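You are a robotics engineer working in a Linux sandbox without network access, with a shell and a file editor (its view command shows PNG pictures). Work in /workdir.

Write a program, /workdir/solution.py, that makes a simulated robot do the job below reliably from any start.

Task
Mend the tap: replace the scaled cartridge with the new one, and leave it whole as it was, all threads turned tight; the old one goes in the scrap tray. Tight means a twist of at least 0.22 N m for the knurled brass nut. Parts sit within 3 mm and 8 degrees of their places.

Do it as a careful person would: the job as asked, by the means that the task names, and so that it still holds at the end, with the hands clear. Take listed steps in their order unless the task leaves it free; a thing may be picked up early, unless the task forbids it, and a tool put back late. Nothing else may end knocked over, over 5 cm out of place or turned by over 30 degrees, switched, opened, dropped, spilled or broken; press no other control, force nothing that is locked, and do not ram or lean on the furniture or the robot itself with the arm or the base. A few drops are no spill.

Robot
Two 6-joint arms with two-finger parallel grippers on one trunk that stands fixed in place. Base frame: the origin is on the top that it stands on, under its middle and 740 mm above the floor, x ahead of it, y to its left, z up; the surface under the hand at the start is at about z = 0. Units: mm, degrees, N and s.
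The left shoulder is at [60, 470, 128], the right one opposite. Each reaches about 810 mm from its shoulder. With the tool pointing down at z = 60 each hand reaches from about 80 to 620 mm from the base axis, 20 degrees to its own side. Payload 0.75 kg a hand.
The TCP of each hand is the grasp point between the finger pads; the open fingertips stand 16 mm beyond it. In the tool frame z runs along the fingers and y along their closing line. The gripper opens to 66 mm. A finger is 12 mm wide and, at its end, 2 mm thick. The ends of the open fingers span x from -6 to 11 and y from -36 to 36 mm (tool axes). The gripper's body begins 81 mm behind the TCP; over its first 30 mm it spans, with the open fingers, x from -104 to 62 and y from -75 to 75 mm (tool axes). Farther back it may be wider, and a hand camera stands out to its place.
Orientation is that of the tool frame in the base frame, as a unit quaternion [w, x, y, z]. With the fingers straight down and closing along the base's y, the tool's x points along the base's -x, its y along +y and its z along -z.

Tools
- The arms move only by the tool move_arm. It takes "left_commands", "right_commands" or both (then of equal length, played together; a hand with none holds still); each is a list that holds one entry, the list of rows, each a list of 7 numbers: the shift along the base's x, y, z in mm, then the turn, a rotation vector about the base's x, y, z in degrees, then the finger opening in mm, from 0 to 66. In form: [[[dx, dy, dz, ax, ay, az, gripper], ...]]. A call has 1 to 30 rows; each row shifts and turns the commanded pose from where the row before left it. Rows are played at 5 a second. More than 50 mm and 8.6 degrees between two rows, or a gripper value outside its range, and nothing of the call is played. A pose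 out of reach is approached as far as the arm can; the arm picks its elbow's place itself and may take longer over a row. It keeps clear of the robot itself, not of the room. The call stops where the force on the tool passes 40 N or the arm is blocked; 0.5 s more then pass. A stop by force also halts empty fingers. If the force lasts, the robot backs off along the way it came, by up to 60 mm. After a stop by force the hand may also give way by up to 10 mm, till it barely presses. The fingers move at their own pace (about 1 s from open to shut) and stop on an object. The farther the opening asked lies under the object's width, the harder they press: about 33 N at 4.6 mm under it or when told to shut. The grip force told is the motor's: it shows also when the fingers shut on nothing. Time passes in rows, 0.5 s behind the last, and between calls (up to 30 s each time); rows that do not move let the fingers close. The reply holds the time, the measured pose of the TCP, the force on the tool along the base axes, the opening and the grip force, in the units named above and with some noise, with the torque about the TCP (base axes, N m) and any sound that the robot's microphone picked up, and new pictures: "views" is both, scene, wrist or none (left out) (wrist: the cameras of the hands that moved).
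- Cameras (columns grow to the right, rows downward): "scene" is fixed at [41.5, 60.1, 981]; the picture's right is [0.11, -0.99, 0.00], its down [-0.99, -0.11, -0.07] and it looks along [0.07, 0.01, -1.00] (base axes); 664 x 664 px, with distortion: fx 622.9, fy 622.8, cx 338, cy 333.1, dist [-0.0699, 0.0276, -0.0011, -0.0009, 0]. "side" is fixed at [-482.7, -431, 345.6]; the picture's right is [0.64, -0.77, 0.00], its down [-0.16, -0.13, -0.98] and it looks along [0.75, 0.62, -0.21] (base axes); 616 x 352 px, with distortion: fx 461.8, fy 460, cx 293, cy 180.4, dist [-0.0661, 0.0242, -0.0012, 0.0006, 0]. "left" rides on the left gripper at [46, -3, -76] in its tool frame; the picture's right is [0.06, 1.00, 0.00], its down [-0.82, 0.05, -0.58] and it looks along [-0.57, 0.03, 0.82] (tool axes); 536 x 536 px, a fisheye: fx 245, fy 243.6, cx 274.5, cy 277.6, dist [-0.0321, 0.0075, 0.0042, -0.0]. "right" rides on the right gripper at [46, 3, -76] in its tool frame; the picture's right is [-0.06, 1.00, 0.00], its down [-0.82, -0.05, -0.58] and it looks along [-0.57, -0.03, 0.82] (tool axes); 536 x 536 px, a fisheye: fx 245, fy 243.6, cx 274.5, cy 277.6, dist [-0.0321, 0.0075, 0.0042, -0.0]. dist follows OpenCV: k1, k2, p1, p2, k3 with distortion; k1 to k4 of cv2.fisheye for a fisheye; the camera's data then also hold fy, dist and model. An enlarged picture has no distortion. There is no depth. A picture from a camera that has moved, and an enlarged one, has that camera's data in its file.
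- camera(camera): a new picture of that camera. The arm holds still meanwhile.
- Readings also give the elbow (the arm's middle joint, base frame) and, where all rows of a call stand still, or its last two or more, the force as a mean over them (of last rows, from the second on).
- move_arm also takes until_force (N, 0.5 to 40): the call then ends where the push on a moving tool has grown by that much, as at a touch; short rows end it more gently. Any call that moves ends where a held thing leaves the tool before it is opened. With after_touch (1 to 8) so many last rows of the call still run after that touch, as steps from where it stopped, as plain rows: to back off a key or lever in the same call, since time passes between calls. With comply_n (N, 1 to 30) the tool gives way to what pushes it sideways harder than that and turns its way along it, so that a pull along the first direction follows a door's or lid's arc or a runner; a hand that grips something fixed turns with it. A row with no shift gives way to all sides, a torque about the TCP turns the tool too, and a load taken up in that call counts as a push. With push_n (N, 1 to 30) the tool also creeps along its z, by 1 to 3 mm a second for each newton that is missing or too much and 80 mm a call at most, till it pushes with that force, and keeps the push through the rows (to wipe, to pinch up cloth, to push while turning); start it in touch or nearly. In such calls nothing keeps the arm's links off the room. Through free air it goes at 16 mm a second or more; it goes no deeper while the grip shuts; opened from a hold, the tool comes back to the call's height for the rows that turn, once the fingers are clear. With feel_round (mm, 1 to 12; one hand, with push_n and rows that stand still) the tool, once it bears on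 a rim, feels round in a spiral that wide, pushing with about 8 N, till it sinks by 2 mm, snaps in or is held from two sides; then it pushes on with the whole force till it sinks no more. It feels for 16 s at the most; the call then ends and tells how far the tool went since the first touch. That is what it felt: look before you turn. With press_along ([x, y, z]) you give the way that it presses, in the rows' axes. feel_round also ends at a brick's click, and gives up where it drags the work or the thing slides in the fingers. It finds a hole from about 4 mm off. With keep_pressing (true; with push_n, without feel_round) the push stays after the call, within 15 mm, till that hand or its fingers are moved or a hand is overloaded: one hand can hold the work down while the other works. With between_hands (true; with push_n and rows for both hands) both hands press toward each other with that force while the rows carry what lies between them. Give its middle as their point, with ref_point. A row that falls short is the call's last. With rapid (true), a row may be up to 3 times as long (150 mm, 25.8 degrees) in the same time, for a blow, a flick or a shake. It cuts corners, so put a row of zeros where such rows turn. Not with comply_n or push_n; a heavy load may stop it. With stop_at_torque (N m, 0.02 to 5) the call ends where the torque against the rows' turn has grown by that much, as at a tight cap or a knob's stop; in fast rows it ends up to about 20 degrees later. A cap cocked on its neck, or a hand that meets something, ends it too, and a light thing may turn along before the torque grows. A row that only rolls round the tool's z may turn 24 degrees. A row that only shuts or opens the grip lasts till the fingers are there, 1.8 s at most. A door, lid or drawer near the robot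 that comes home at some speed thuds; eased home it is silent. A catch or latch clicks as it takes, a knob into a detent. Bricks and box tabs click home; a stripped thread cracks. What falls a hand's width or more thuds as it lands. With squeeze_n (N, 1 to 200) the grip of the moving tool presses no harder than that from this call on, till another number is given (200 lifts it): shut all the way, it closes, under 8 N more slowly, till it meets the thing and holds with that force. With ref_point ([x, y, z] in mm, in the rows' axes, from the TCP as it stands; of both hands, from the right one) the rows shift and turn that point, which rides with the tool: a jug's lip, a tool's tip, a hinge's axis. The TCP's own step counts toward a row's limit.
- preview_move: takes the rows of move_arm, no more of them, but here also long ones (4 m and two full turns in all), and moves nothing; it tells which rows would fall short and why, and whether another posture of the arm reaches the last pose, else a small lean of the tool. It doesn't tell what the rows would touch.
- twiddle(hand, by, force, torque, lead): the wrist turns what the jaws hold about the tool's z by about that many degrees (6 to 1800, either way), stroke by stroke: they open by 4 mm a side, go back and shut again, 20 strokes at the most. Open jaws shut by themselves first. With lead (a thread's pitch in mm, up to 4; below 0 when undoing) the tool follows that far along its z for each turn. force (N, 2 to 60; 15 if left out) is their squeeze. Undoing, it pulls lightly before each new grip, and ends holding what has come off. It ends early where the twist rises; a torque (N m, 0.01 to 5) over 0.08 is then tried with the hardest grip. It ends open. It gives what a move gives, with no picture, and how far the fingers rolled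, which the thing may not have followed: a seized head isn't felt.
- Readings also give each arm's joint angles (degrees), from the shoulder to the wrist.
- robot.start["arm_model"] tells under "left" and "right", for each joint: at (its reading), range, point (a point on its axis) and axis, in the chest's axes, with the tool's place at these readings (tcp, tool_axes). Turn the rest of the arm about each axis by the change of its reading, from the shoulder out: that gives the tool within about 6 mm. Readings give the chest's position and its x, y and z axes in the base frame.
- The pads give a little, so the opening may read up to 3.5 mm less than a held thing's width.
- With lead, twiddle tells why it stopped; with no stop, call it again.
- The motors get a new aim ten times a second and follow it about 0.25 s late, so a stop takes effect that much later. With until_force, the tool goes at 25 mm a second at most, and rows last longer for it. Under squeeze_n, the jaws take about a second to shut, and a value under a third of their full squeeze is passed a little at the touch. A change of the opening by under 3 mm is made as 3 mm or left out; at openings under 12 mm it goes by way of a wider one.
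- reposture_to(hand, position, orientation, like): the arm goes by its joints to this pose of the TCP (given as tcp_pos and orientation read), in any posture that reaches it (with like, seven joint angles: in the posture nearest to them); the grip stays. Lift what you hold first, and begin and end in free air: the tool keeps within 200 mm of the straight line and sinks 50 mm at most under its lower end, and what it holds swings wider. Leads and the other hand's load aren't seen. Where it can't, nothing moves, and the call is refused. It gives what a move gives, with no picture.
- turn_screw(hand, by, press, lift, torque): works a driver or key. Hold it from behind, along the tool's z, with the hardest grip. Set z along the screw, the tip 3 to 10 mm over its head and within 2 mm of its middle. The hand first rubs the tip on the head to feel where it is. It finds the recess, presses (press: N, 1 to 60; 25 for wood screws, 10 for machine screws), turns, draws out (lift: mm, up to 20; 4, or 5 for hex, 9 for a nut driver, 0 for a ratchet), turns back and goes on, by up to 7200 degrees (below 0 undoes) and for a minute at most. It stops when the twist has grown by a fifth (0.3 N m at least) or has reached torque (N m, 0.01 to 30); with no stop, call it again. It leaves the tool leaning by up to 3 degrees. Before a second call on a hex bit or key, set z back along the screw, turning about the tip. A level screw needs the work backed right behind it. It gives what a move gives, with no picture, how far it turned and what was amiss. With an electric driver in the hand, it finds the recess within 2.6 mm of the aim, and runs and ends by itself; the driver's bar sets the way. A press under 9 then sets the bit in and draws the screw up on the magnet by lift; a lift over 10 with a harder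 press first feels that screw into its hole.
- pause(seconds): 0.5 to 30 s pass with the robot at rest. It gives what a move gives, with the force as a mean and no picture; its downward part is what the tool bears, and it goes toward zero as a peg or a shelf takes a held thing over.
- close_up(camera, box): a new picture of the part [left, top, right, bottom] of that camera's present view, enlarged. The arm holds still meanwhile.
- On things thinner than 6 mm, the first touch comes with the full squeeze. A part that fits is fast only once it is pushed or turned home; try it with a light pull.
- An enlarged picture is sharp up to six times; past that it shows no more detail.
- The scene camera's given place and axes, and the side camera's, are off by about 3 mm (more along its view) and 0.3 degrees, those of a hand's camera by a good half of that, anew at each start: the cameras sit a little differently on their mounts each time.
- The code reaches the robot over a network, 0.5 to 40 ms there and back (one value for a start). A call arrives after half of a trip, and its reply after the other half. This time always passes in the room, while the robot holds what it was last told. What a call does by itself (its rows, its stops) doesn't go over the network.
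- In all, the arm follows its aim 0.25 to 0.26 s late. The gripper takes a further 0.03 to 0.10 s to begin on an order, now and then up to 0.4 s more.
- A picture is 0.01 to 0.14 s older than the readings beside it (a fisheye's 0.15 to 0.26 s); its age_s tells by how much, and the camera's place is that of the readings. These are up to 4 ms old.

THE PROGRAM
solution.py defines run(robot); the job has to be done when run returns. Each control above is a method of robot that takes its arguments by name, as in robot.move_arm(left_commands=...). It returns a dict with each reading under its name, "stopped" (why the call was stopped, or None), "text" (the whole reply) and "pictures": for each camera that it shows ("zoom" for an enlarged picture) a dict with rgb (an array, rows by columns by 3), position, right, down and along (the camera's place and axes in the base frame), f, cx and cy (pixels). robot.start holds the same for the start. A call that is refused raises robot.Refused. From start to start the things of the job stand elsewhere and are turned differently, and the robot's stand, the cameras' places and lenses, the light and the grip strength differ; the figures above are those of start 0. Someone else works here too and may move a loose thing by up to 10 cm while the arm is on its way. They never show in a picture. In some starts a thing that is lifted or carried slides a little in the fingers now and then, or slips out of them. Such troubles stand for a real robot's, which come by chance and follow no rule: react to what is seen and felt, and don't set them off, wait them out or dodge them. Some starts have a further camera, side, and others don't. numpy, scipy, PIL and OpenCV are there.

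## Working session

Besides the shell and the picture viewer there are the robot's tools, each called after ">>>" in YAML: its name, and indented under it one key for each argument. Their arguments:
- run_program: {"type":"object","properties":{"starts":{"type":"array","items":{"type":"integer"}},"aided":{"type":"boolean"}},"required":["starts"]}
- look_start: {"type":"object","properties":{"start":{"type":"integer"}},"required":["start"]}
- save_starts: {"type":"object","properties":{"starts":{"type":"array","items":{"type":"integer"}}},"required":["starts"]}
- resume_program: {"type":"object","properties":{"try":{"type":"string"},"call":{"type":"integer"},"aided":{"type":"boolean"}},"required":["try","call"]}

Start 0 reads:
time: 0.0
left_tcp_pos: [361.1, 273.8, 266.8]
left_orientation: [-0.008, 0.001, 1.0, 0.005]
left_wrist_force: [0.5, 0.6, 0.7]
left_wrist_torque: [-0.01, 0.03, -0.02]
left_opening: 66.1
left_finger_force: 0.0
left_joint angles: [33.1, 1.2, 0.0, 81.1, 0.0, 98.8, 33.0]
left_elbow: [114.9, 434.1, 427.1]
right_tcp_pos: [335.5, -106.9, 264.7]
right_orientation: [-0.008, -0.004, 1.0, -0.01]
right_wrist_force: [-0.1, 0.0, -0.5]
right_wrist_torque: [0.0, -0.01, -0.02]
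right_opening: 66.1
right_finger_force: 0.0
right_joint angles: [52.8, 23.1, 0.0, 50.8, 0.1, 107.6, 52.3]
right_elbow: [163.9, -333.0, 381.0]
chest position: [-0.0, -0.1, 128.1]
chest axes: [[1.0, 0.0004, 0.0], [-0.0004, 1.0, 0.0], [0.0, 0.0, 1.0]]
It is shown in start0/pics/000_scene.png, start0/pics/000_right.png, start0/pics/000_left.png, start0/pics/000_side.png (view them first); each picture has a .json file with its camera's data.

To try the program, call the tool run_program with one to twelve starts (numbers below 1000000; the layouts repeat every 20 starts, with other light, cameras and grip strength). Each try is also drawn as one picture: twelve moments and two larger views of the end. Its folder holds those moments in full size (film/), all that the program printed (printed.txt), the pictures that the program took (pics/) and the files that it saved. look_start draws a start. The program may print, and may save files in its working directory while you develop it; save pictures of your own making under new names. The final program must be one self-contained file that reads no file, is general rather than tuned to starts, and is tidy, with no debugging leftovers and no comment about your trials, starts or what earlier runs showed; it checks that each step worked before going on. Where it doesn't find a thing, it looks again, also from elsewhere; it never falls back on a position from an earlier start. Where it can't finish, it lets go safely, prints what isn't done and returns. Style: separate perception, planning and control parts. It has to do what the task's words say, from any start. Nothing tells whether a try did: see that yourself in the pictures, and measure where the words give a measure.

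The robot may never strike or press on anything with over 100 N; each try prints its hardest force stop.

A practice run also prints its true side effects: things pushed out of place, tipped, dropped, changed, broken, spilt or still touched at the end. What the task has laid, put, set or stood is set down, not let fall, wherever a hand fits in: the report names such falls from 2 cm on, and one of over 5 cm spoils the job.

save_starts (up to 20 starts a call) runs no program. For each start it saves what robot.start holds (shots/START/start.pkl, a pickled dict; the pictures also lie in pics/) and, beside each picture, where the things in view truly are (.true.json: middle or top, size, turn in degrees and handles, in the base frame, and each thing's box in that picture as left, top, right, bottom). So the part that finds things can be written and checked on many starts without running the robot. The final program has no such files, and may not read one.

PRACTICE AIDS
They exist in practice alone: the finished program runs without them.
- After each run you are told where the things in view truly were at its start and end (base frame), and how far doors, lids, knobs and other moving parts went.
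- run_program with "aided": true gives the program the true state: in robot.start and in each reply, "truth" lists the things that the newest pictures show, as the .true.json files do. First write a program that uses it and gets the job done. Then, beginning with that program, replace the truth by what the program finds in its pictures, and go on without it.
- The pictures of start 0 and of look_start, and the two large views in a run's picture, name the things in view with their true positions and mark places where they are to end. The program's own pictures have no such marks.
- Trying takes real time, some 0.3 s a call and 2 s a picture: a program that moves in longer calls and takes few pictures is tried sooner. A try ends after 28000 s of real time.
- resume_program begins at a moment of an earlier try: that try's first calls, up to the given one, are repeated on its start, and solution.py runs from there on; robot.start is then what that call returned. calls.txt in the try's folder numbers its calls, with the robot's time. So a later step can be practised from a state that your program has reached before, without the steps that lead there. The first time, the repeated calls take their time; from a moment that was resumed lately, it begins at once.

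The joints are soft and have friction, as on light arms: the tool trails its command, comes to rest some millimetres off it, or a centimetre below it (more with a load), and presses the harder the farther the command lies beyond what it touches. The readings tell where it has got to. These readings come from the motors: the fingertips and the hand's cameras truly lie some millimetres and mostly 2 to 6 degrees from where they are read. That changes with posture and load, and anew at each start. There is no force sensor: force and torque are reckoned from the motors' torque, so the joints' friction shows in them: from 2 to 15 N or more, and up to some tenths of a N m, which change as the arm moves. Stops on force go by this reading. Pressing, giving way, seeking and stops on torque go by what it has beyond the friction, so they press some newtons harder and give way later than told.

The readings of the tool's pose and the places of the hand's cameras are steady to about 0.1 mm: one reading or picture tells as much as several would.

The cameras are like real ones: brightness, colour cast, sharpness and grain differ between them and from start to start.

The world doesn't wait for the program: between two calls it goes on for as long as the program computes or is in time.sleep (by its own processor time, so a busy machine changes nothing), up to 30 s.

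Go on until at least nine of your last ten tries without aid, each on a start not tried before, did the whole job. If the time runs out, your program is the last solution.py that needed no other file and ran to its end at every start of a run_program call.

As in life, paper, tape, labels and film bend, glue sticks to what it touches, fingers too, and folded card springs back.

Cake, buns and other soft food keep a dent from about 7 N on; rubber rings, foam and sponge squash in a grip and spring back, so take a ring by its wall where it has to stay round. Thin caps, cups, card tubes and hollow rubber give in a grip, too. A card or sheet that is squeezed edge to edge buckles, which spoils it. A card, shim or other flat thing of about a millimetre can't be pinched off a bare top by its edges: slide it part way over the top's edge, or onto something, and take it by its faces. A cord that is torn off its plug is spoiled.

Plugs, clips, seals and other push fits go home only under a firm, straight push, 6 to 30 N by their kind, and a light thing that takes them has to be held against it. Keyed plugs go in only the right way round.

```bash
cd /workdir; ls -laR . | head -50; cat start0/pics/*.json; nproc; free -g; python3 -c "import cv2, scipy, numpy; print(cv2.__version__, scipy.__version__, numpy.__version__)"
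```

```text
.:
total 16
drwxr-xr-x  4 agent agent 4096 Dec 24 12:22 .
drwxr-xr-x 22 root  root  4096 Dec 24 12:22 ..
drwxr-xr-x  2 agent agent 4096 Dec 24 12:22 pics
drwxr-xr-x  3 agent agent 4096 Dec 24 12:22 start0

./pics:
total 8
drwxr-xr-x 2 agent agent 4096 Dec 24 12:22 .
drwxr-xr-x 4 agent agent 4096 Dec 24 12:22 ..

./start0:
total 12
drwxr-xr-x 3 agent agent 4096 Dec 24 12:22 .
drwxr-xr-x 4 agent agent 4096 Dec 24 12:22 ..
drwxr-xr-x 2 agent agent 4096 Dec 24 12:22 pics

./start0/pics:
total 1544
drwxr-xr-x 2 agent agent   4096 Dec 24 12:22 .
drwxr-xr-x 3 agent agent   4096 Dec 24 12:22 ..
-rw-r--r-- 1 agent agent    269 Jan  1  1970 000_left.json
-rw-r--r-- 1 agent agent 348923 Jan  1  1970 000_left.png
-rw-r--r-- 1 agent agent    271 Jan  1  1970 000_right.json
-rw-r--r-- 1 agent agent 382802 Jan  1  1970 000_right.png
-rw-r--r-- 1 agent agent    273 Jan  1  1970 000_scene.json
-rw-r--r-- 1 agent agent 518404 Jan  1  1970 000_scene.png
-rw-r--r-- 1 agent agent    274 Jan  1  1970 000_side.json
-rw-r--r-- 1 agent agent 295309 Jan  1  1970 000_side.png
{"position": [316.5, 270.9, 343.2], "right": [-0.0578, 0.9982, 0.0113], "down": [0.8259, 0.0415, 0.5624], "along": [0.5609, 0.0417, -0.8268], "f": 245.0, "cx": 274.5, "cy": 277.6, "fy": 243.6, "dist": [-0.0321, 0.0075, 0.0042, -0.0], "model": "fisheye", "age_s": 0.177}{"position": [289.8, -104.1, 341.4], "right": [0.0528, 0.9984, -0.0196], "down": [0.826, -0.0326, 0.5627], "along": [0.5611, -0.0459, -0.8264], "f": 245.0, "cx": 274.5, "cy": 277.6, "fy": 243.6, "dist": [-0.0321, 0.0075, 0.0042, -0.0], "model": "fisheye", "age_s": 0.168}{"position": [41.5, 60.1, 981.0], "right": [0.1124, -0.9937, 0.0], "down": [-0.9909, -0.1121, -0.0747], "along": [0.0742, 0.0084, -0.9972], "f": 622.9, "cx": 338.0, "cy": 333.1, "fy":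 622.8, "dist": [-0.0699, 0.0276, -0.0011, -0.0009, 0], "model": "radial", "age_s": 0.024}{"position": [-482.7, -431.0, 345.6], "right": [0.637, -0.7708, 0.0], "down": [-0.1597, -0.132, -0.9783], "along": [0.7541, 0.6232, -0.2072], "f": 461.8, "cx": 293.0, "cy": 180.4, "fy": 460.0, "dist": [-0.0661, 0.0242, -0.0012, 0.0006, 0], "model": "radial", "age_s": 0.044}2
               total        used        free      shared  buff/cache   available
Mem:               3           0           3           0           0           3
Swap:              0           0           0
4.12.0 1.16.1 2.3.5
```

View /workdir/start0/pics/000_scene.png

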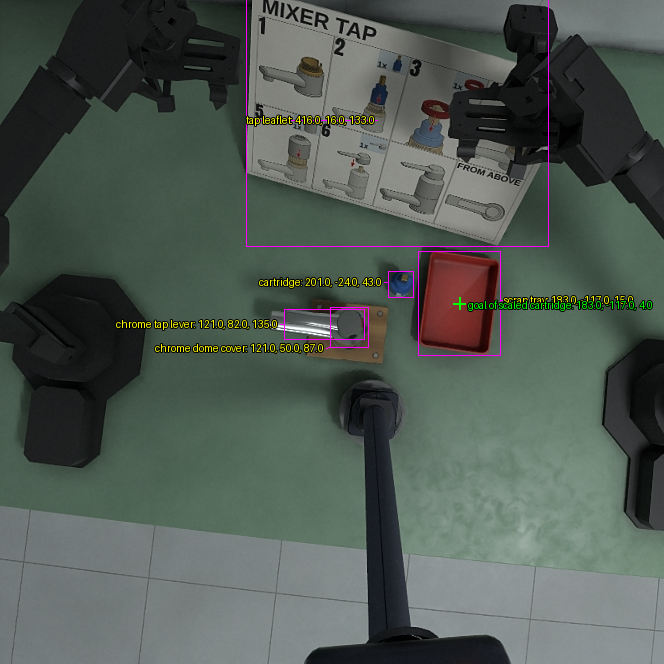

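View /workdir/start0/pics/000_right.png

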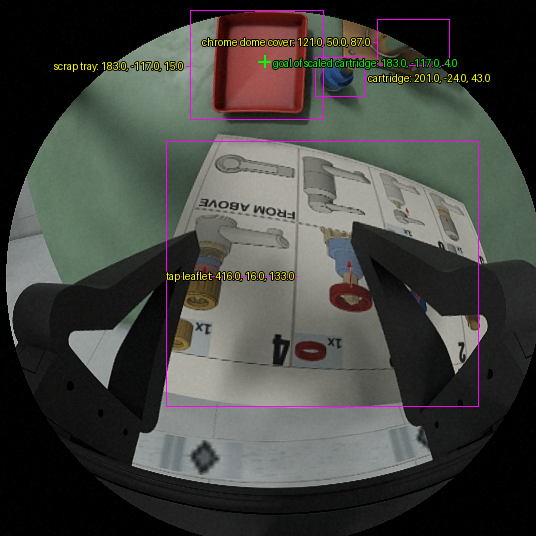

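View /workdir/start0/pics/000_left.png

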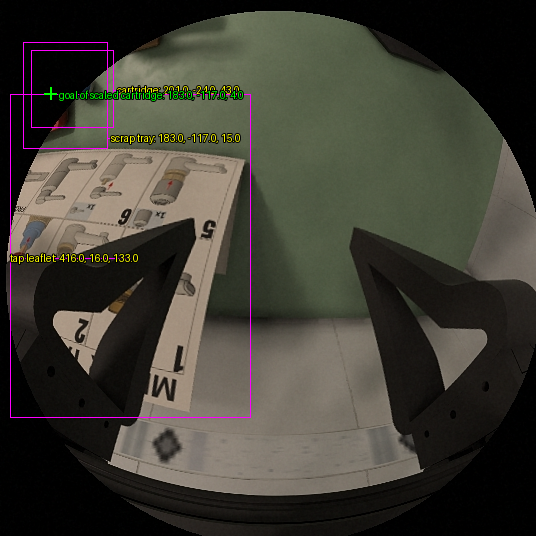

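View /workdir/start0/pics/000_side.png

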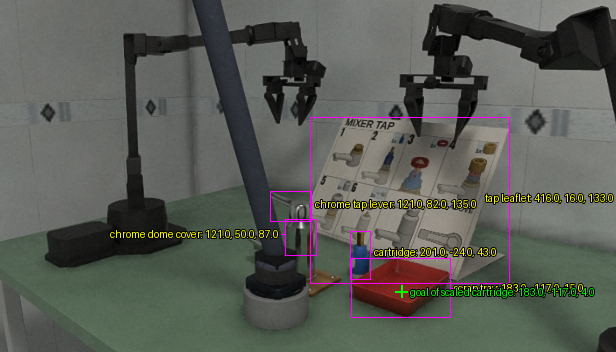

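>>> save_starts:
  starts: [0,1,2,3,4,5,6,7,8,9,10,11,12,13,14,15,16,17,18,19]

```text
shots/0: start.pkl, pics/000_scene.true.json, pics/000_right.true.json, pics/000_left.true.json, pics/000_side.true.json
shots/1: start.pkl, pics/000_scene.true.json, pics/000_right.true.json, pics/000_left.true.json, pics/000_side.true.json
shots/2: start.pkl, pics/000_scene.true.json, pics/000_right.true.json, pics/000_left.true.json, pics/000_side.true.json
shots/3: start.pkl, pics/000_scene.true.json, pics/000_right.true.json, pics/000_left.true.json, pics/000_side.true.json
shots/4: start.pkl, pics/000_scene.true.json, pics/000_right.true.json, pics/000_left.true.json, pics/000_side.true.json
shots/5: start.pkl, pics/000_scene.true.json, pics/000_right.true.json, pics/000_left.true.json, pics/000_side.true.json
shots/6: start.pkl, pics/000_scene.true.json, pics/000_right.true.json, pics/000_left.true.json, pics/000_side.true.json
shots/7: start.pkl, pics/000_scene.true.json, pics/000_right.true.json, pics/000_left.true.json, pics/000_side.true.json
shots/8: start.pkl, pics/000_scene.true.json, pics/000_right.true.json, pics/000_left.true.json, pics/000_side.true.json
shots/9: start.pkl, pics/000_scene.true.json, pics/000_right.true.json, pics/000_left.true.json, pics/000_side.true.json
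shots/10: start.pkl, pics/000_scene.true.json, pics/000_right.true.json, pics/000_left.true.json, pics/000_side.true.json
shots/11: start.pkl, pics/000_scene.true.json, pics/000_right.true.json, pics/000_left.true.json, pics/000_side.true.json
shots/12: start.pkl, pics/000_scene.true.json, pics/000_right.true.json, pics/000_left.true.json, pics/000_side.true.json
shots/13: start.pkl, pics/000_scene.true.json, pics/000_right.true.json, pics/000_left.true.json, pics/000_side.true.json
shots/14: start.pkl, pics/000_scene.true.json, pics/000_right.true.json, pics/000_left.true.json, pics/000_side.true.json
shots/15: start.pkl, pics/000_scene.true.json, pics/000_right.true.json, pics/000_left.true.json, pics/000_side.true.json
shots/16: start.pkl, pics/000_scene.true.json, pics/000_right.true.json, pics/000_left.true.json, pics/000_side.true.json
shots/17: start.pkl, pics/000_scene.true.json, pics/000_right.true.json, pics/000_left.true.json, pics/000_side.true.json
shots/18: start.pkl, pics/000_scene.true.json, pics/000_right.true.json, pics/000_left.true.json, pics/000_side.true.json
shots/19: start.pkl, pics/000_scene.true.json, pics/000_right.true.json, pics/000_left.true.json, pics/000_side.true.json
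```

```bash
cd /workdir; ls -R shots | head -40; cat shots/0/pics/*scene*.true.json
```

```text
shots:
0
1
10
11
12
13
14
15
16
17
18
19
2
3
4
5
6
7
8
9

shots/0:
pics
start.pkl

shots/0/pics:
000_left.json
000_left.png
000_left.true.json
000_right.json
000_right.png
000_right.true.json
000_scene.json
000_scene.png
000_scene.true.json
000_side.json
000_side.png
000_side.true.json

{"time_s": 0.0, "things": [{"name": "cartridge", "centre": [201.0, -24.0, 43.0], "size": [35.0, 38.0, 86.0], "yaw": 81.0, "tilt": 0, "foot_top_z": [0.0, 86.0], "box": [388, 271, 413, 297]}, {"name": "chrome dome cover", "centre": [121.0, 50.0, 87.0], "size": [52.0, 52.0, 58.0], "yaw": -180.0, "tilt": 0, "foot_top_z": [58.0, 116.0], "box": [330, 307, 368, 347]}, {"name": "chrome tap lever", "centre": [121.0, 82.0, 135.0], "size": [40.0, 104.0, 37.0], "yaw": -180.0, "tilt": 0, "foot_top_z": [117.0, 154.0], "box": [284, 309, 364, 339]}, {"name": "scrap tray", "top": [183.0, -117.0, 4.0], "size": [136.0, 96.0], "yaw": -2.0}, {"name": "tap leaflet", "centre": [416.0, 16.0, 133.0], "size": [420.0, 193.0, 265.0], "yaw": -100.0, "tilt": 0, "foot_top_z": [0.0, 265.0], "box": [246, -10, 548, 246]}, {"name": "scrap tray", "centre": [183.0, -117.0, 15.0], "size": [150.0, 110.0, 30.0], "yaw": -2.0, "tilt": 0, "foot_top_z": [0.0, 30.0], "box": [418, 251, 500, 355]}]}
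```

```bash
cd /workdir; cat > /tmp/ls.py <<'E'
import json,pickle,numpy as np
for s in range(20):
    d=pickle.load(open(f'shots/{s}/start.pkl','rb'))
    seen={}
    for c in ['scene','side','left','right']:
        try: t=json.load(open(f'shots/{s}/pics/000_{c}.true.json'))
        except: continue
        for x in t['things']:
            if 'centre' in x: seen[x['name']]=x
    print(s,list(d['pictures']),d['left_tcp_pos'],d['right_tcp_pos'],d['pictures']['scene']['position'])
    for n,x in seen.items(): print('    ',n,x['centre'],x['size'],x['yaw'],x['foot_top_z'])
d=pickle.load(open(f'shots/0/start.pkl','rb'))
for k,v in d.items():
    if k!='pictures': print(k,v)
print({k:(v if k!='rgb' else v.shape) for k,v in d['pictures']['left'].items()})
E
python3 /tmp/ls.py
```

```text
0 ['scene', 'right', 'left', 'side'] [361.1, 273.8, 266.8] [335.5, -106.9, 264.7] [ 41.5  60.1 981. ]
     cartridge [201.0, -24.0, 43.0] [35.0, 38.0, 86.0] 81.0 [0.0, 86.0]
     chrome dome cover [121.0, 50.0, 87.0] [52.0, 52.0, 58.0] -180.0 [58.0, 116.0]
     chrome tap lever [121.0, 82.0, 135.0] [40.0, 104.0, 37.0] -180.0 [117.0, 154.0]
     tap leaflet [416.0, 16.0, 133.0] [420.0, 193.0, 265.0] -100.0 [0.0, 265.0]
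     scrap tray [183.0, -117.0, 15.0] [150.0, 110.0, 30.0] -2.0 [0.0, 30.0]
1 ['scene', 'right', 'left', 'side'] [283.3, 52.1, 264.6] [300.2, -186.1, 266.5] [-151.8 -159.4 1030.1]
     cartridge [251.0, -23.0, 43.0] [35.0, 38.0, 86.0] 18.0 [0.0, 86.0]
     chrome dome cover [121.0, 0.0, 87.0] [52.0, 52.0, 58.0] -180.0 [58.0, 116.0]
     chrome tap lever [121.0, 32.0, 135.0] [40.0, 104.0, 37.0] -180.0 [117.0, 154.0]
     tap leaflet [428.0, 90.0, 133.0] [420.0, 193.0, 265.0] -96.0 [0.0, 265.0]
     scrap tray [68.0, -247.0, 15.0] [150.0, 110.0, 30.0] -55.0 [0.0, 30.0]
2 ['scene', 'right', 'left', 'side'] [322.1, 145.0, 266.0] [305.6, -176.4, 266.5] [  46.3  117.6 1058. ]
     cartridge [120.0, -122.0, 43.0] [35.0, 38.0, 86.0] -86.0 [0.0, 86.0]
     chrome dome cover [271.0, 50.0, 87.0] [52.0, 52.0, 58.0] -180.0 [58.0, 116.0]
     chrome tap lever [271.0, 82.0, 135.0] [40.0, 104.0, 37.0] -180.0 [117.0, 154.0]
     scrap tray [248.0, -272.0, 15.0] [150.0, 110.0, 30.0] -91.0 [0.0, 30.0]
     tap leaflet [577.0, 22.0, 133.0] [420.0, 193.0, 265.0] -102.0 [0.0, 265.0]
3 ['scene', 'right', 'left', 'side'] [274.8, 223.2, 329.0] [300.5, -470.0, 324.3] [ 345.6   82.5 1203.1]
     cartridge [189.0, -22.0, 43.0] [35.0, 38.0, 86.0] 65.0 [0.0, 86.0]
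     chrome dome cover [221.0, 100.0, 87.0] [52.0, 52.0, 58.0] -180.0 [58.0, 116.0]
     chrome tap lever [221.0, 132.0, 135.0] [40.0, 104.0, 37.0] 180.0 [117.0, 154.0]
     tap leaflet [522.0, 313.0, 133.0] [420.0, 193.0, 265.0] -108.0 [0.0, 265.0]
     scrap tray [258.0, -172.0, 15.0] [150.0, 110.0, 30.0] -111.0 [0.0, 30.0]
4 ['scene', 'right', 'left', 'side'] [309.8, 171.6, 266.0] [321.5, -144.0, 265.6] [ -52.   117.1 1048. ]
     cartridge [280.0, -47.0, 43.0] [35.0, 38.0, 86.0] -145.0 [0.0, 86.0]
     chrome dome cover [221.0, 50.0, 87.0] [52.0, 52.0, 58.0] -180.0 [58.0, 116.0]
     chrome tap lever [221.0, 82.0, 135.0] [40.0, 104.0, 37.0] -180.0 [117.0, 154.0]
     tap leaflet [439.0, 258.0, 133.0] [420.0, 193.0, 265.0] -83.0 [0.0, 265.0]
     scrap tray [211.0, -273.0, 15.0] [150.0, 110.0, 30.0] -92.0 [0.0, 30.0]
5 ['scene', 'right', 'left', 'side'] [360.0, 294.0, 267.1] [279.2, -68.8, 265.2] [-290.2  204.4 1410.2]
     cartridge [119.0, -29.0, 43.0] [35.0, 38.0, 86.0] -45.0 [0.0, 86.0]
     chrome dome cover [271.0, 100.0, 87.0] [52.0, 52.0, 58.0] -180.0 [58.0, 116.0]
     chrome tap lever [271.0, 132.0, 135.0] [40.0, 104.0, 37.0] 180.0 [117.0, 154.0]
     tap leaflet [488.0, 309.0, 133.0] [420.0, 193.0, 265.0] -99.0 [0.0, 265.0]
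     scrap tray [377.0, -146.0, 15.0] [150.0, 110.0, 30.0] -125.0 [0.0, 30.0]
6 ['scene', 'right', 'left', 'side'] [301.7, 326.1, 299.1] [300.3, -469.1, 324.1] [-104.4   97.1 1111.2]
     cartridge [158.0, -1.0, 43.0] [35.0, 38.0, 86.0] -128.0 [0.0, 86.0]
     chrome dome cover [121.0, 100.0, 87.0] [52.0, 52.0, 58.0] -180.0 [58.0, 116.0]
     chrome tap lever [121.0, 132.0, 135.0] [40.0, 104.0, 37.0] 180.0 [117.0, 154.0]
     tap leaflet [460.0, 332.0, 133.0] [420.0, 193.0, 265.0] -69.0 [0.0, 265.0]
7 ['scene', 'right', 'left', 'side'] [287.0, 28.4, 264.7] [384.8, -323.4, 266.5] [  82.3  120.9 1052.3]
     cartridge [194.0, -145.0, 43.0] [35.0, 38.0, 86.0] 36.0 [0.0, 86.0]
     chrome dome cover [221.0, 0.0, 87.0] [52.0, 52.0, 58.0] -180.0 [58.0, 116.0]
     chrome tap lever [221.0, 32.0, 135.0] [40.0, 104.0, 37.0] 180.0 [117.0, 154.0]
     tap leaflet [441.0, 103.0, 133.0] [420.0, 193.0, 265.0] -108.0 [0.0, 265.0]
     scrap tray [224.0, -308.0, 15.0] [150.0, 110.0, 30.0] -108.0 [0.0, 30.0]
8 ['scene', 'right', 'left', 'side'] [317.5, 272.9, 267.1] [284.5, -42.3, 264.6] [-130.6  171.5 1048.1]
     cartridge [149.0, 88.0, 43.0] [35.0, 38.0, 86.0] -117.0 [0.0, 86.0]
     chrome dome cover [271.0, 100.0, 87.0] [52.0, 52.0, 58.0] -180.0 [58.0, 116.0]
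     chrome tap lever [271.0, 132.0, 135.0] [40.0, 104.0, 37.0] -180.0 [117.0, 154.0]
     tap leaflet [495.0, 309.0, 133.0] [420.0, 193.0, 265.0] -90.0 [0.0, 265.0]
     scrap tray [267.0, -133.0, 15.0] [150.0, 110.0, 30.0] -81.0 [0.0, 30.0]
9 ['scene', 'right', 'left', 'side'] [316.9, 273.5, 267.1] [282.8, -52.7, 265.0] [ -29.7  141.5 1024.1]
     cartridge [207.0, 20.0, 43.0] [35.0, 38.0, 86.0] 7.0 [0.0, 86.0]
     chrome dome cover [271.0, 100.0, 87.0] [52.0, 52.0, 58.0] -180.0 [58.0, 116.0]
     chrome tap lever [271.0, 132.0, 135.0] [40.0, 104.0, 37.0] 180.0 [117.0, 154.0]
     scrap tray [349.0, -110.0, 15.0] [150.0, 110.0, 30.0] 83.0 [0.0, 30.0]
     tap leaflet [609.0, 193.0, 133.0] [420.0, 193.0, 265.0] -96.0 [0.0, 265.0]
10 ['scene', 'right', 'left', 'side'] [307.2, 284.2, 309.2] [300.6, -469.8, 324.3] [ -83.1  -32.7 1087.1]
     cartridge [302.0, 137.0, 43.0] [35.0, 38.0, 86.0] 23.0 [0.0, 86.0]
     chrome dome cover [171.0, 100.0, 87.0] [52.0, 52.0, 58.0] -180.0 [58.0, 116.0]
     chrome tap lever [171.0, 132.0, 135.0] [40.0, 104.0, 37.0] 180.0 [117.0, 154.0]
     tap leaflet [464.0, 115.0, 133.0] [420.0, 193.0, 265.0] -90.0 [0.0, 265.0]
11 ['scene', 'right', 'left', 'side'] [306.0, 177.0, 266.2] [277.5, -77.8, 298.4] [-207.9 -102.  1054.7]
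     cartridge [5.0, -92.0, 43.0] [35.0, 38.0, 86.0] 13.0 [0.0, 86.0]
     chrome dome cover [171.0, 50.0, 87.0] [52.0, 52.0, 58.0] -180.0 [58.0, 116.0]
     chrome tap lever [171.0, 82.0, 135.0] [40.0, 104.0, 37.0] -180.0 [117.0, 154.0]
     tap leaflet [446.0, 267.0, 133.0] [420.0, 193.0, 265.0] -82.0 [0.0, 265.0]
     scrap tray [276.0, -134.0, 15.0] [150.0, 110.0, 30.0] -55.0 [0.0, 30.0]
12 ['scene', 'right', 'left', 'side'] [314.8, 324.2, 305.3] [300.1, -469.7, 323.9] [-311.4   67.7 1386. ]
     cartridge [285.0, 149.0, 43.0] [35.0, 38.0, 86.0] -146.0 [0.0, 86.0]
     chrome dome cover [171.0, 100.0, 87.0] [52.0, 52.0, 58.0] -180.0 [58.0, 116.0]
     chrome tap lever [171.0, 132.0, 135.0] [40.0, 104.0, 37.0] 180.0 [117.0, 154.0]
     tap leaflet [468.0, 133.0, 133.0] [420.0, 193.0, 265.0] -95.0 [0.0, 265.0]
13 ['scene', 'right', 'left', 'side'] [274.8, 224.0, 318.8] [284.7, -41.4, 264.8] [104.  295.6 987.6]
     cartridge [174.0, 118.0, 43.0] [35.0, 38.0, 86.0] 171.0 [0.0, 86.0]
     chrome dome cover [271.0, 100.0, 87.0] [52.0, 52.0, 58.0] -180.0 [58.0, 116.0]
     chrome tap lever [271.0, 132.0, 135.0] [40.0, 104.0, 37.0] -180.0 [117.0, 154.0]
     scrap tray [288.0, -104.0, 15.0] [150.0, 110.0, 30.0] 24.0 [0.0, 30.0]
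     tap leaflet [507.0, 155.0, 133.0] [420.0, 193.0, 265.0] -90.0 [0.0, 265.0]
14 ['scene', 'right', 'left', 'side'] [326.7, 135.9, 265.3] [298.8, -189.5, 267.1] [  98.9  155.5 1022.8]
     cartridge [385.0, -82.0, 43.0] [35.0, 38.0, 86.0] -154.0 [0.0, 86.0]
     chrome dome cover [271.0, 0.0, 87.0] [52.0, 52.0, 58.0] -180.0 [58.0, 116.0]
     chrome tap lever [271.0, 32.0, 135.0] [40.0, 104.0, 37.0] 180.0 [117.0, 154.0]
     scrap tray [249.0, -162.0, 15.0] [150.0, 110.0, 30.0] 5.0 [0.0, 30.0]
     tap leaflet [528.0, 210.0, 133.0] [420.0, 193.0, 265.0] -88.0 [0.0, 265.0]
15 ['scene', 'right', 'left', 'side'] [319.5, 150.8, 266.0] [281.8, -56.5, 264.8] [ -7.7  81.1 994.2]
     cartridge [106.0, -45.0, 43.0] [35.0, 38.0, 86.0] 159.0 [0.0, 86.0]
     chrome dome cover [221.0, 50.0, 87.0] [52.0, 52.0, 58.0] -180.0 [58.0, 116.0]
     chrome tap lever [221.0, 82.0, 135.0] [40.0, 104.0, 37.0] -180.0 [117.0, 154.0]
     tap leaflet [463.0, 79.0, 133.0] [420.0, 193.0, 265.0] -89.0 [0.0, 265.0]
     scrap tray [276.0, -107.0, 15.0] [150.0, 110.0, 30.0] -93.0 [0.0, 30.0]
16 ['scene', 'right', 'left', 'side'] [328.3, 131.8, 265.4] [327.9, -129.6, 265.2] [  30.  -184.5 1017. ]
     cartridge [332.0, -26.0, 43.0] [35.0, 38.0, 86.0] -69.0 [0.0, 86.0]
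     chrome dome cover [271.0, 50.0, 87.0] [52.0, 52.0, 58.0] -180.0 [58.0, 116.0]
     chrome tap lever [271.0, 82.0, 135.0] [40.0, 104.0, 37.0] -180.0 [117.0, 154.0]
     scrap tray [190.0, -223.0, 15.0] [150.0, 110.0, 30.0] -89.0 [0.0, 30.0]
     tap leaflet [655.0, 32.0, 133.0] [420.0, 193.0, 265.0] -86.0 [0.0, 265.0]
17 ['scene', 'right', 'left', 'side'] [338.4, 398.1, 267.6] [300.3, -469.9, 324.3] [-309.8  -47.3 1427. ]
     cartridge [45.0, 216.0, 43.0] [35.0, 38.0, 86.0] 125.0 [0.0, 86.0]
     chrome dome cover [121.0, 100.0, 87.0] [52.0, 52.0, 58.0] -180.0 [58.0, 116.0]
     chrome tap lever [121.0, 132.0, 135.0] [40.0, 104.0, 37.0] 180.0 [117.0, 154.0]
     tap leaflet [501.0, 192.0, 133.0] [420.0, 193.0, 265.0] -85.0 [0.0, 265.0]
18 ['scene', 'right', 'left', 'side'] [310.1, 169.9, 266.5] [336.6, -104.2, 265.0] [ 14.1 261.1 988.5]
     cartridge [284.0, 207.0, 43.0] [35.0, 38.0, 86.0] 99.0 [0.0, 86.0]
     chrome dome cover [221.0, 50.0, 87.0] [52.0, 52.0, 58.0] -180.0 [58.0, 116.0]
     chrome tap lever [221.0, 82.0, 135.0] [40.0, 104.0, 37.0] -180.0 [117.0, 154.0]
     tap leaflet [575.0, 178.0, 133.0] [420.0, 193.0, 265.0] -78.0 [0.0, 265.0]
     scrap tray [187.0, -234.0, 15.0] [150.0, 110.0, 30.0] -67.0 [0.0, 30.0]
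19 ['scene', 'right', 'left', 'side'] [328.6, 258.8, 267.1] [300.3, -469.1, 324.0] [  -5.4  -30.8 1096.3]
     cartridge [330.0, 35.0, 43.0] [35.0, 38.0, 86.0] 45.0 [0.0, 86.0]
     chrome dome cover [221.0, 100.0, 87.0] [52.0, 52.0, 58.0] -180.0 [58.0, 116.0]
     chrome tap lever [221.0, 132.0, 135.0] [40.0, 104.0, 37.0] 180.0 [117.0, 154.0]
     tap leaflet [528.0, 119.0, 133.0] [420.0, 193.0, 265.0] -108.0 [0.0, 265.0]
     scrap tray [274.0, -94.0, 15.0] [150.0, 110.0, 30.0] 179.0 [0.0, 30.0]
stopped None
text time: 0.0
left_tcp_pos: [361.1, 273.8, 266.8]
left_orientation: [-0.008, 0.001, 1.0, 0.005]
left_wrist_force: [0.5, 0.6, 0.7]
left_wrist_torque: [-0.01, 0.03, -0.02]
left_opening: 66.1
left_finger_force: 0.0
left_joint angles: [33.1, 1.2, 0.0, 81.1, 0.0, 98.8, 33.0]
left_elbow: [114.9, 434.1, 427.1]
right_tcp_pos: [335.5, -106.9, 264.7]
right_orientation: [-0.008, -0.004, 1.0, -0.01]
right_wrist_force: [-0.1, 0.0, -0.5]
right_wrist_torque: [0.0, -0.01, -0.02]
right_opening: 66.1
right_finger_force: 0.0
right_joint angles: [52.8, 23.1, 0.0, 50.8, 0.1, 107.6, 52.3]
right_elbow: [163.9, -333.0, 381.0]
chest position: [-0.0, -0.1, 128.1]
chest axes: [[1.0, 0.0004, 0.0], [-0.0004, 1.0, 0.0], [0.0, 0.0, 1.0]]
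time 0.0
left_tcp_pos [361.1, 273.8, 266.8]
left_orientation [-0.008, 0.001, 1.0, 0.005]
left_wrist_force [0.5, 0.6, 0.7]
left_wrist_torque [-0.01, 0.03, -0.02]
left_opening 66.1
left_finger_force 0.0
left_joint angles [33.1, 1.2, 0.0, 81.1, 0.0, 98.8, 33.0]
left_elbow [114.9, 434.1, 427.1]
right_tcp_pos [335.5, -106.9, 264.7]
right_orientation [-0.008, -0.004, 1.0, -0.01]
right_wrist_force [-0.1, 0.0, -0.5]
right_wrist_torque [0.0, -0.01, -0.02]
right_opening 66.1
right_finger_force 0.0
right_joint angles [52.8, 23.1, 0.0, 50.8, 0.1, 107.6, 52.3]
right_elbow [163.9, -333.0, 381.0]
chest position [-0.0, -0.1, 128.1]
chest axes [[1.0, 0.0004, 0.0], [-0.0004, 1.0, 0.0], [0.0, 0.0, 1.0]]
arm_model {'left': {'at': [33.1, 1.21, 0.0, 81.14, 0.0, 98.76, 32.95], 'range': [[-175.0, 175.0], [-104.0, 70.0], [0.0, 0.0], [2.0, 178.0], [-175.0, 175.0], [-105.0, 126.0], [-175.0, 175.0]], 'point': [[60.0, 470.0, -48.0], [60.0, 470.0, 0.0], [60.0, 470.0, 0.0], [115.2, 434.0, 298.7], [281.2, 325.8, 325.3], [364.2, 271.6, 338.7], [362.5, 272.7, 233.9]], 'axis': [[0.0, 0.0, -1.0], [0.5461, 0.8377, 0.0], [0.0, 0.0, 0.0], [0.5461, 0.8377, 0.0], [-0.8302, 0.5413, -0.1331], [0.5462, 0.8377, 0.0], [0.0163, -0.0106, 0.9998]], 'slides': [False, False, False, False, False, False, False], 'tcp': [361.1, 273.8, 138.9], 'tool_axes': [[-0.9999, 0.0018, 0.0155], [0.0019, 0.9999, 0.0105], [-0.0155, 0.0106, -0.9998]]}, 'right': {'at': [52.77, 23.06, 0.0, 50.77, 0.07, 107.58, 52.34], 'range': [[-175.0, 175.0], [-104.0, 70.0], [0.0, 0.0], [2.0, 178.0], [-175.0, 175.0], [-105.0, 126.0], [-175.0, 175.0]], 'point': [[60.0, -470.0, -48.0], [60.0, -470.0, 0.0], [60.0, -470.0, 0.0], [164.2, -332.8, 252.7], [280.5, -179.8, 308.4], [338.6, -103.4, 336.2], [336.9, -105.3, 231.5]], 'axis': [[0.0, 0.0, 1.0], [-0.7963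, 0.605, 0.0], [0.0, 0.0, 0.0], [-0.7963, 0.605, 0.0], [0.581, 0.7648, 0.2784], [-0.7965, 0.6047, 0.0011], [-0.0159, -0.019, -0.9997]], 'slides': [False, False, False, False, False, False, False], 'tcp': [335.5, -107.2, 136.6], 'tool_axes': [[-0.9999, -0.0071, 0.0152], [-0.0074, 0.9998, -0.0189], [-0.0151, -0.019, -0.9997]]}}
{'position': array([316.5, 270.9, 343.2]), 'right': array([-0.0578,  0.9982,  0.0113]), 'down': array([0.8259, 0.0415, 0.5624]), 'along': array([ 0.5609,  0.0417, -0.8268]), 'f': 245.0, 'cx': 274.5, 'cy': 277.6, 'fy': 243.6, 'dist': array([-0.0321,  0.0075,  0.0042, -0.    ]), 'model': 'fisheye', 'age_s': 0.177, 'rgb': (536, 536, 3)}
```

```bash
cd /workdir; mkdir -p view; cat > /tmp/mont.py <<'E'
import cv2,numpy as np
for k in range(0,20,6):
    ims=[]
    for s in range(k,min(k+6,20)):
        im=cv2.imread(f'shots/{s}/pics/000_scene.png'); im=cv2.resize(im,(600,600)); cv2.putText(im,str(s),(10,30),0,1,(0,255,255),2); ims.append(im)
    while len(ims)<6: ims.append(np.zeros_like(ims[0]))
    cv2.imwrite(f'view/m{k}.png',np.vstack([np.hstack(ims[:3]),np.hstack(ims[3:])]))
E
python3 /tmp/mont.py
cat > solution.py <<'E'
def run(robot):
    p=robot.start['pictures']['side']
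    robot.close_up(camera='side',box=[305,110,515,290])
    robot.close_up(camera='side',box=[255,180,385,300])
    robot.close_up(camera='scene',box=[245,0,405,160])
    robot.close_up(camera='scene',box=[260,260,420,380])
    r=robot.move_arm(right_commands=[[[0,-40,0,0,0,0,66]]*5])
    print(r['text'])
    robot.close_up(camera='scene',box=[245,0,555,250])
    robot.close_up(camera='scene',box=[300,30,420,150])
    robot.close_up(camera='scene',box=[400,50,540,190])
    robot.close_up(camera='scene',box=[245,90,385,230])
    robot.close_up(camera='scene',box=[380,120,530,250])
    robot.close_up(camera='side',box=[320,120,430,210])
    robot.close_up(camera='side',box=[400,120,515,220])
E
```

```text
(no output)
```

>>> run_program:
  starts: [0]

```text
start 0: the program ran to its end; ended at 2 s after 12 calls; force stops 0; side effects: none; picture: runs/002_start0/film.png
truly, at the start (base frame, mm): cartridge middle [201.0, -24.0, 43.0], turned 81.0 degrees; chrome dome cover middle [121.0, 50.0, 87.0], turned -180.0 degrees; chrome tap lever middle [121.0, 82.0, 135.0], turned -180.0 degrees; scrap tray top [183.0, -117.0, 4.0], turned -2.0 degrees; tap leaflet middle [416.0, 16.0, 133.0], turned -100.0 degrees; scrap tray middle [183.0, -117.0, 15.0], turned -2.0 degrees
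truly, at the end (base frame, mm): cartridge middle [201.0, -24.0, 43.0], turned 81.0 degrees; chrome dome cover middle [121.0, 50.0, 87.0], turned -180.0 degrees; chrome tap lever middle [121.0, 82.0, 135.0], turned -180.0 degrees; scrap tray top [183.0, -117.0, 4.0], turned -2.0 degrees; tap leaflet middle [416.0, 16.0, 133.0], turned -100.0 degrees; scrap tray middle [183.0, -117.0, 15.0], turned -2.0 degrees
time: 1.7
left_tcp_pos: [361.4, 274.1, 266.9]
left_orientation: [-0.007, 0.001, 1.0, 0.006]
left_wrist_force: [-0.6, 0.4, 0.6]
left_wrist_torque: [-0.06, 0.0, -0.06]
left_opening: 66.1
left_finger_force: 0.1
left_joint angles: [33.1, 1.2, 0.0, 81.1, -0.2, 98.8, 33.0]
left_elbow: [114.9, 434.1, 427.1]
right_tcp_pos: [336.5, -305.6, 268.0]
right_orientation: [-0.01, -0.002, 1.0, -0.005]
right_wrist_force: [4.2, 2.4, 3.0]
right_wrist_torque: [0.0, 0.04, -0.02]
right_opening: 66.1
right_finger_force: 0.2
right_joint angles: [30.8, -6.0, 0.0, 89.3, 0.0, 98.0, 30.4]
right_elbow: [84.0, -456.1, 433.0]
right joints allow a turn about the tool's z of: [140.0, -200.0]
chest position: [-0.0, -0.1, 128.1]
chest axes: [[1.0, 0.0, 0.0], [0.0, 1.0, 0.0], [0.0, 0.0, 1.0]]
```

View /workdir/view/m0.png

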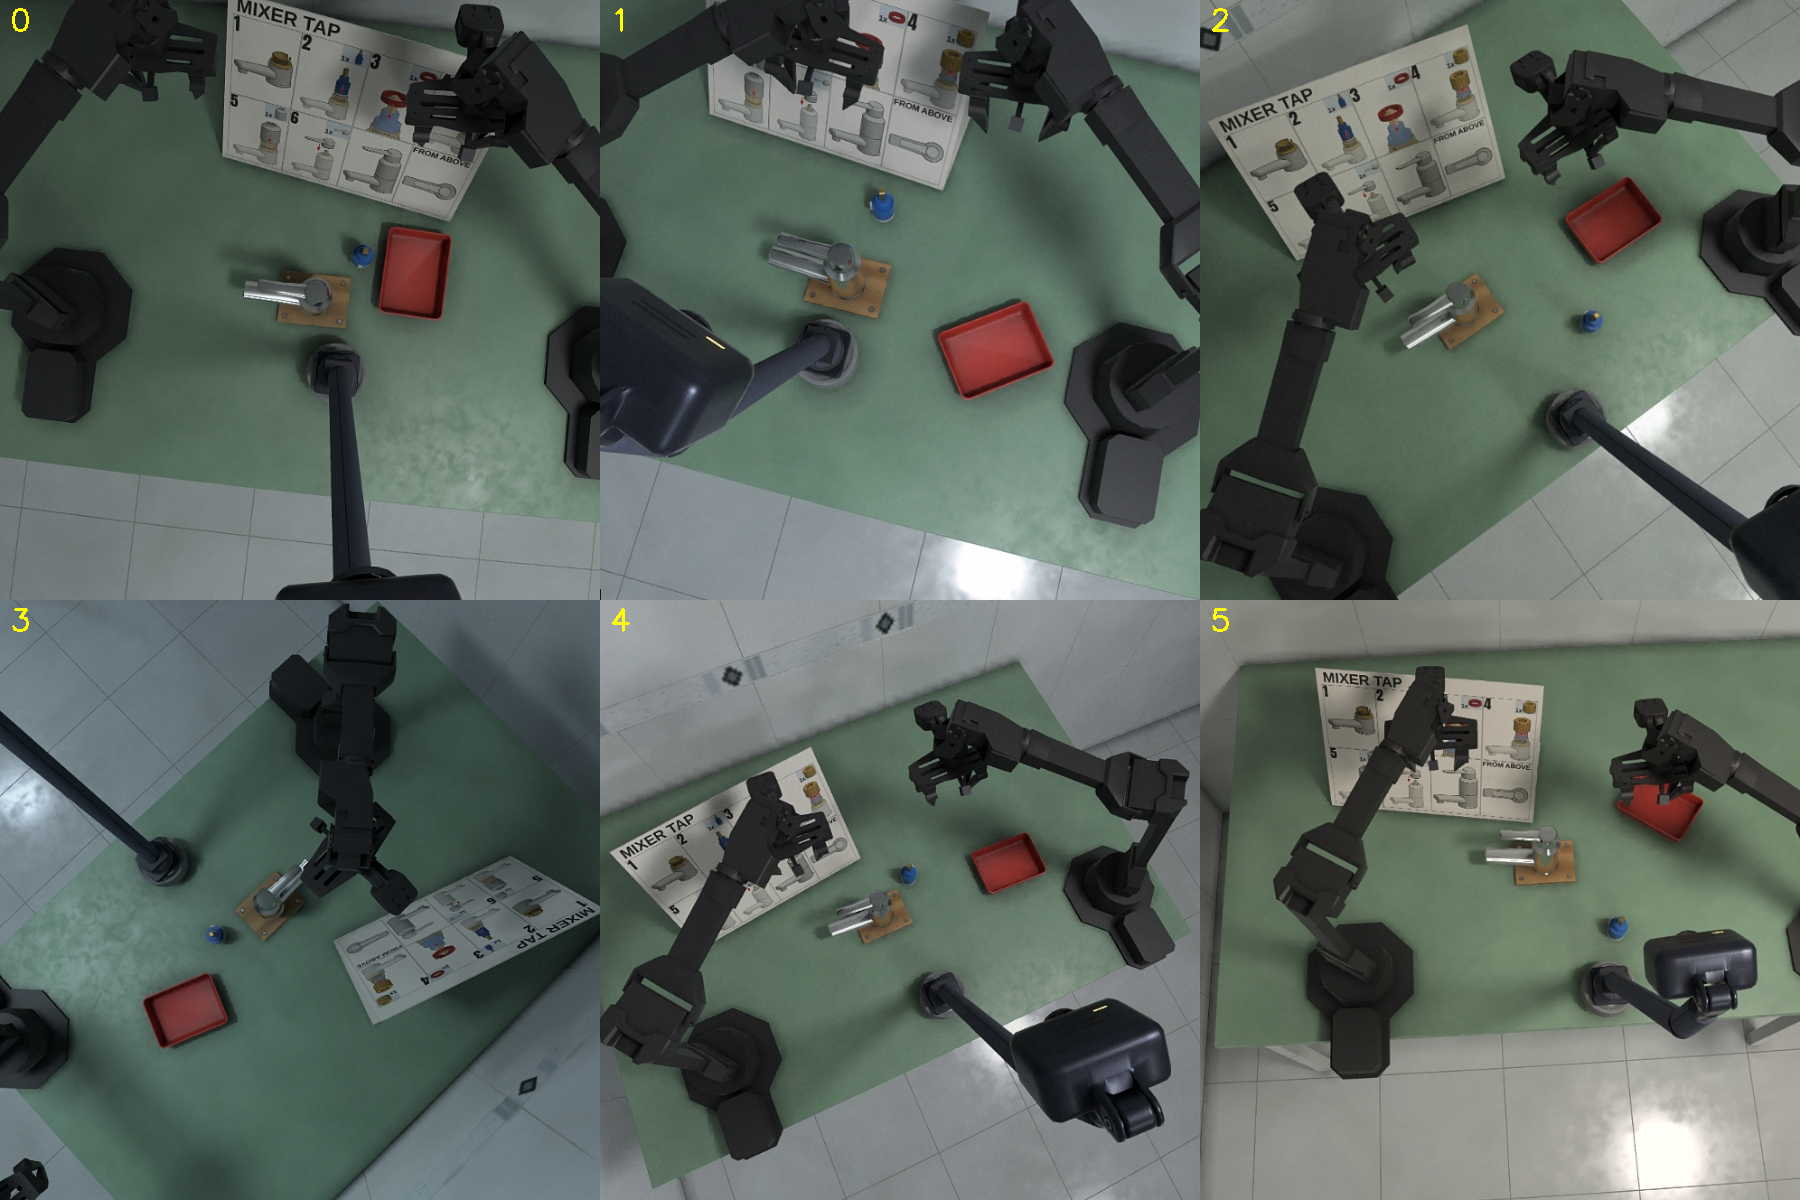

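```bash
cd /workdir; ls runs/002_start0 runs/002_start0/pics; cat runs/002_start0/calls.txt; cat runs/002_start0/pics/00[1-3]*.json
```

```text
runs/002_start0:
calls.txt
film
film.png
pics
printed.txt
solution.py

runs/002_start0/pics:
000_left.json
000_left.png
000_right.json
000_right.png
000_scene.json
000_scene.png
000_side.json
000_side.png
001_zoom.json
001_zoom.png
002_zoom.json
002_zoom.png
003_zoom.json
003_zoom.png
004_zoom.json
004_zoom.png
006_zoom.json
006_zoom.png
007_zoom.json
007_zoom.png
008_zoom.json
008_zoom.png
009_zoom.json
009_zoom.png
010_zoom.json
010_zoom.png
011_zoom.json
011_zoom.png
012_zoom.json
012_zoom.png
1 0.1 s close_up
2 0.1 s close_up
3 0.1 s close_up
4 0.1 s close_up
5 1.7 s move_arm
6 1.7 s close_up
7 1.7 s close_up
8 1.7 s close_up
9 1.7 s close_up
10 1.8 s close_up
11 1.8 s close_up
12 1.8 s close_up
{"position": [-482.7, -431.0, 345.6], "right": [0.637, -0.7708, 0.0], "down": [-0.1597, -0.132, -0.9783], "along": [0.7541, 0.6232, -0.2072], "f": 886.7, "cx": 79.5, "cy": 137.4, "age_s": 0.024}{"position": [-482.7, -431.0, 345.6], "right": [0.637, -0.7708, 0.0], "down": [-0.1597, -0.132, -0.9783], "along": [0.7541, 0.6232, -0.2072], "f": 1342.2, "cx": 228.9, "cy": 1.2, "age_s": 0.034}{"position": [41.5, 60.1, 981.0], "right": [0.1124, -0.9937, 0.0], "down": [-0.9909, -0.1121, -0.0747], "along": [0.0742, 0.0084, -0.9972], "f": 2504.3, "cx": 384.4, "cy": 1363.0, "age_s": 0.024}
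```

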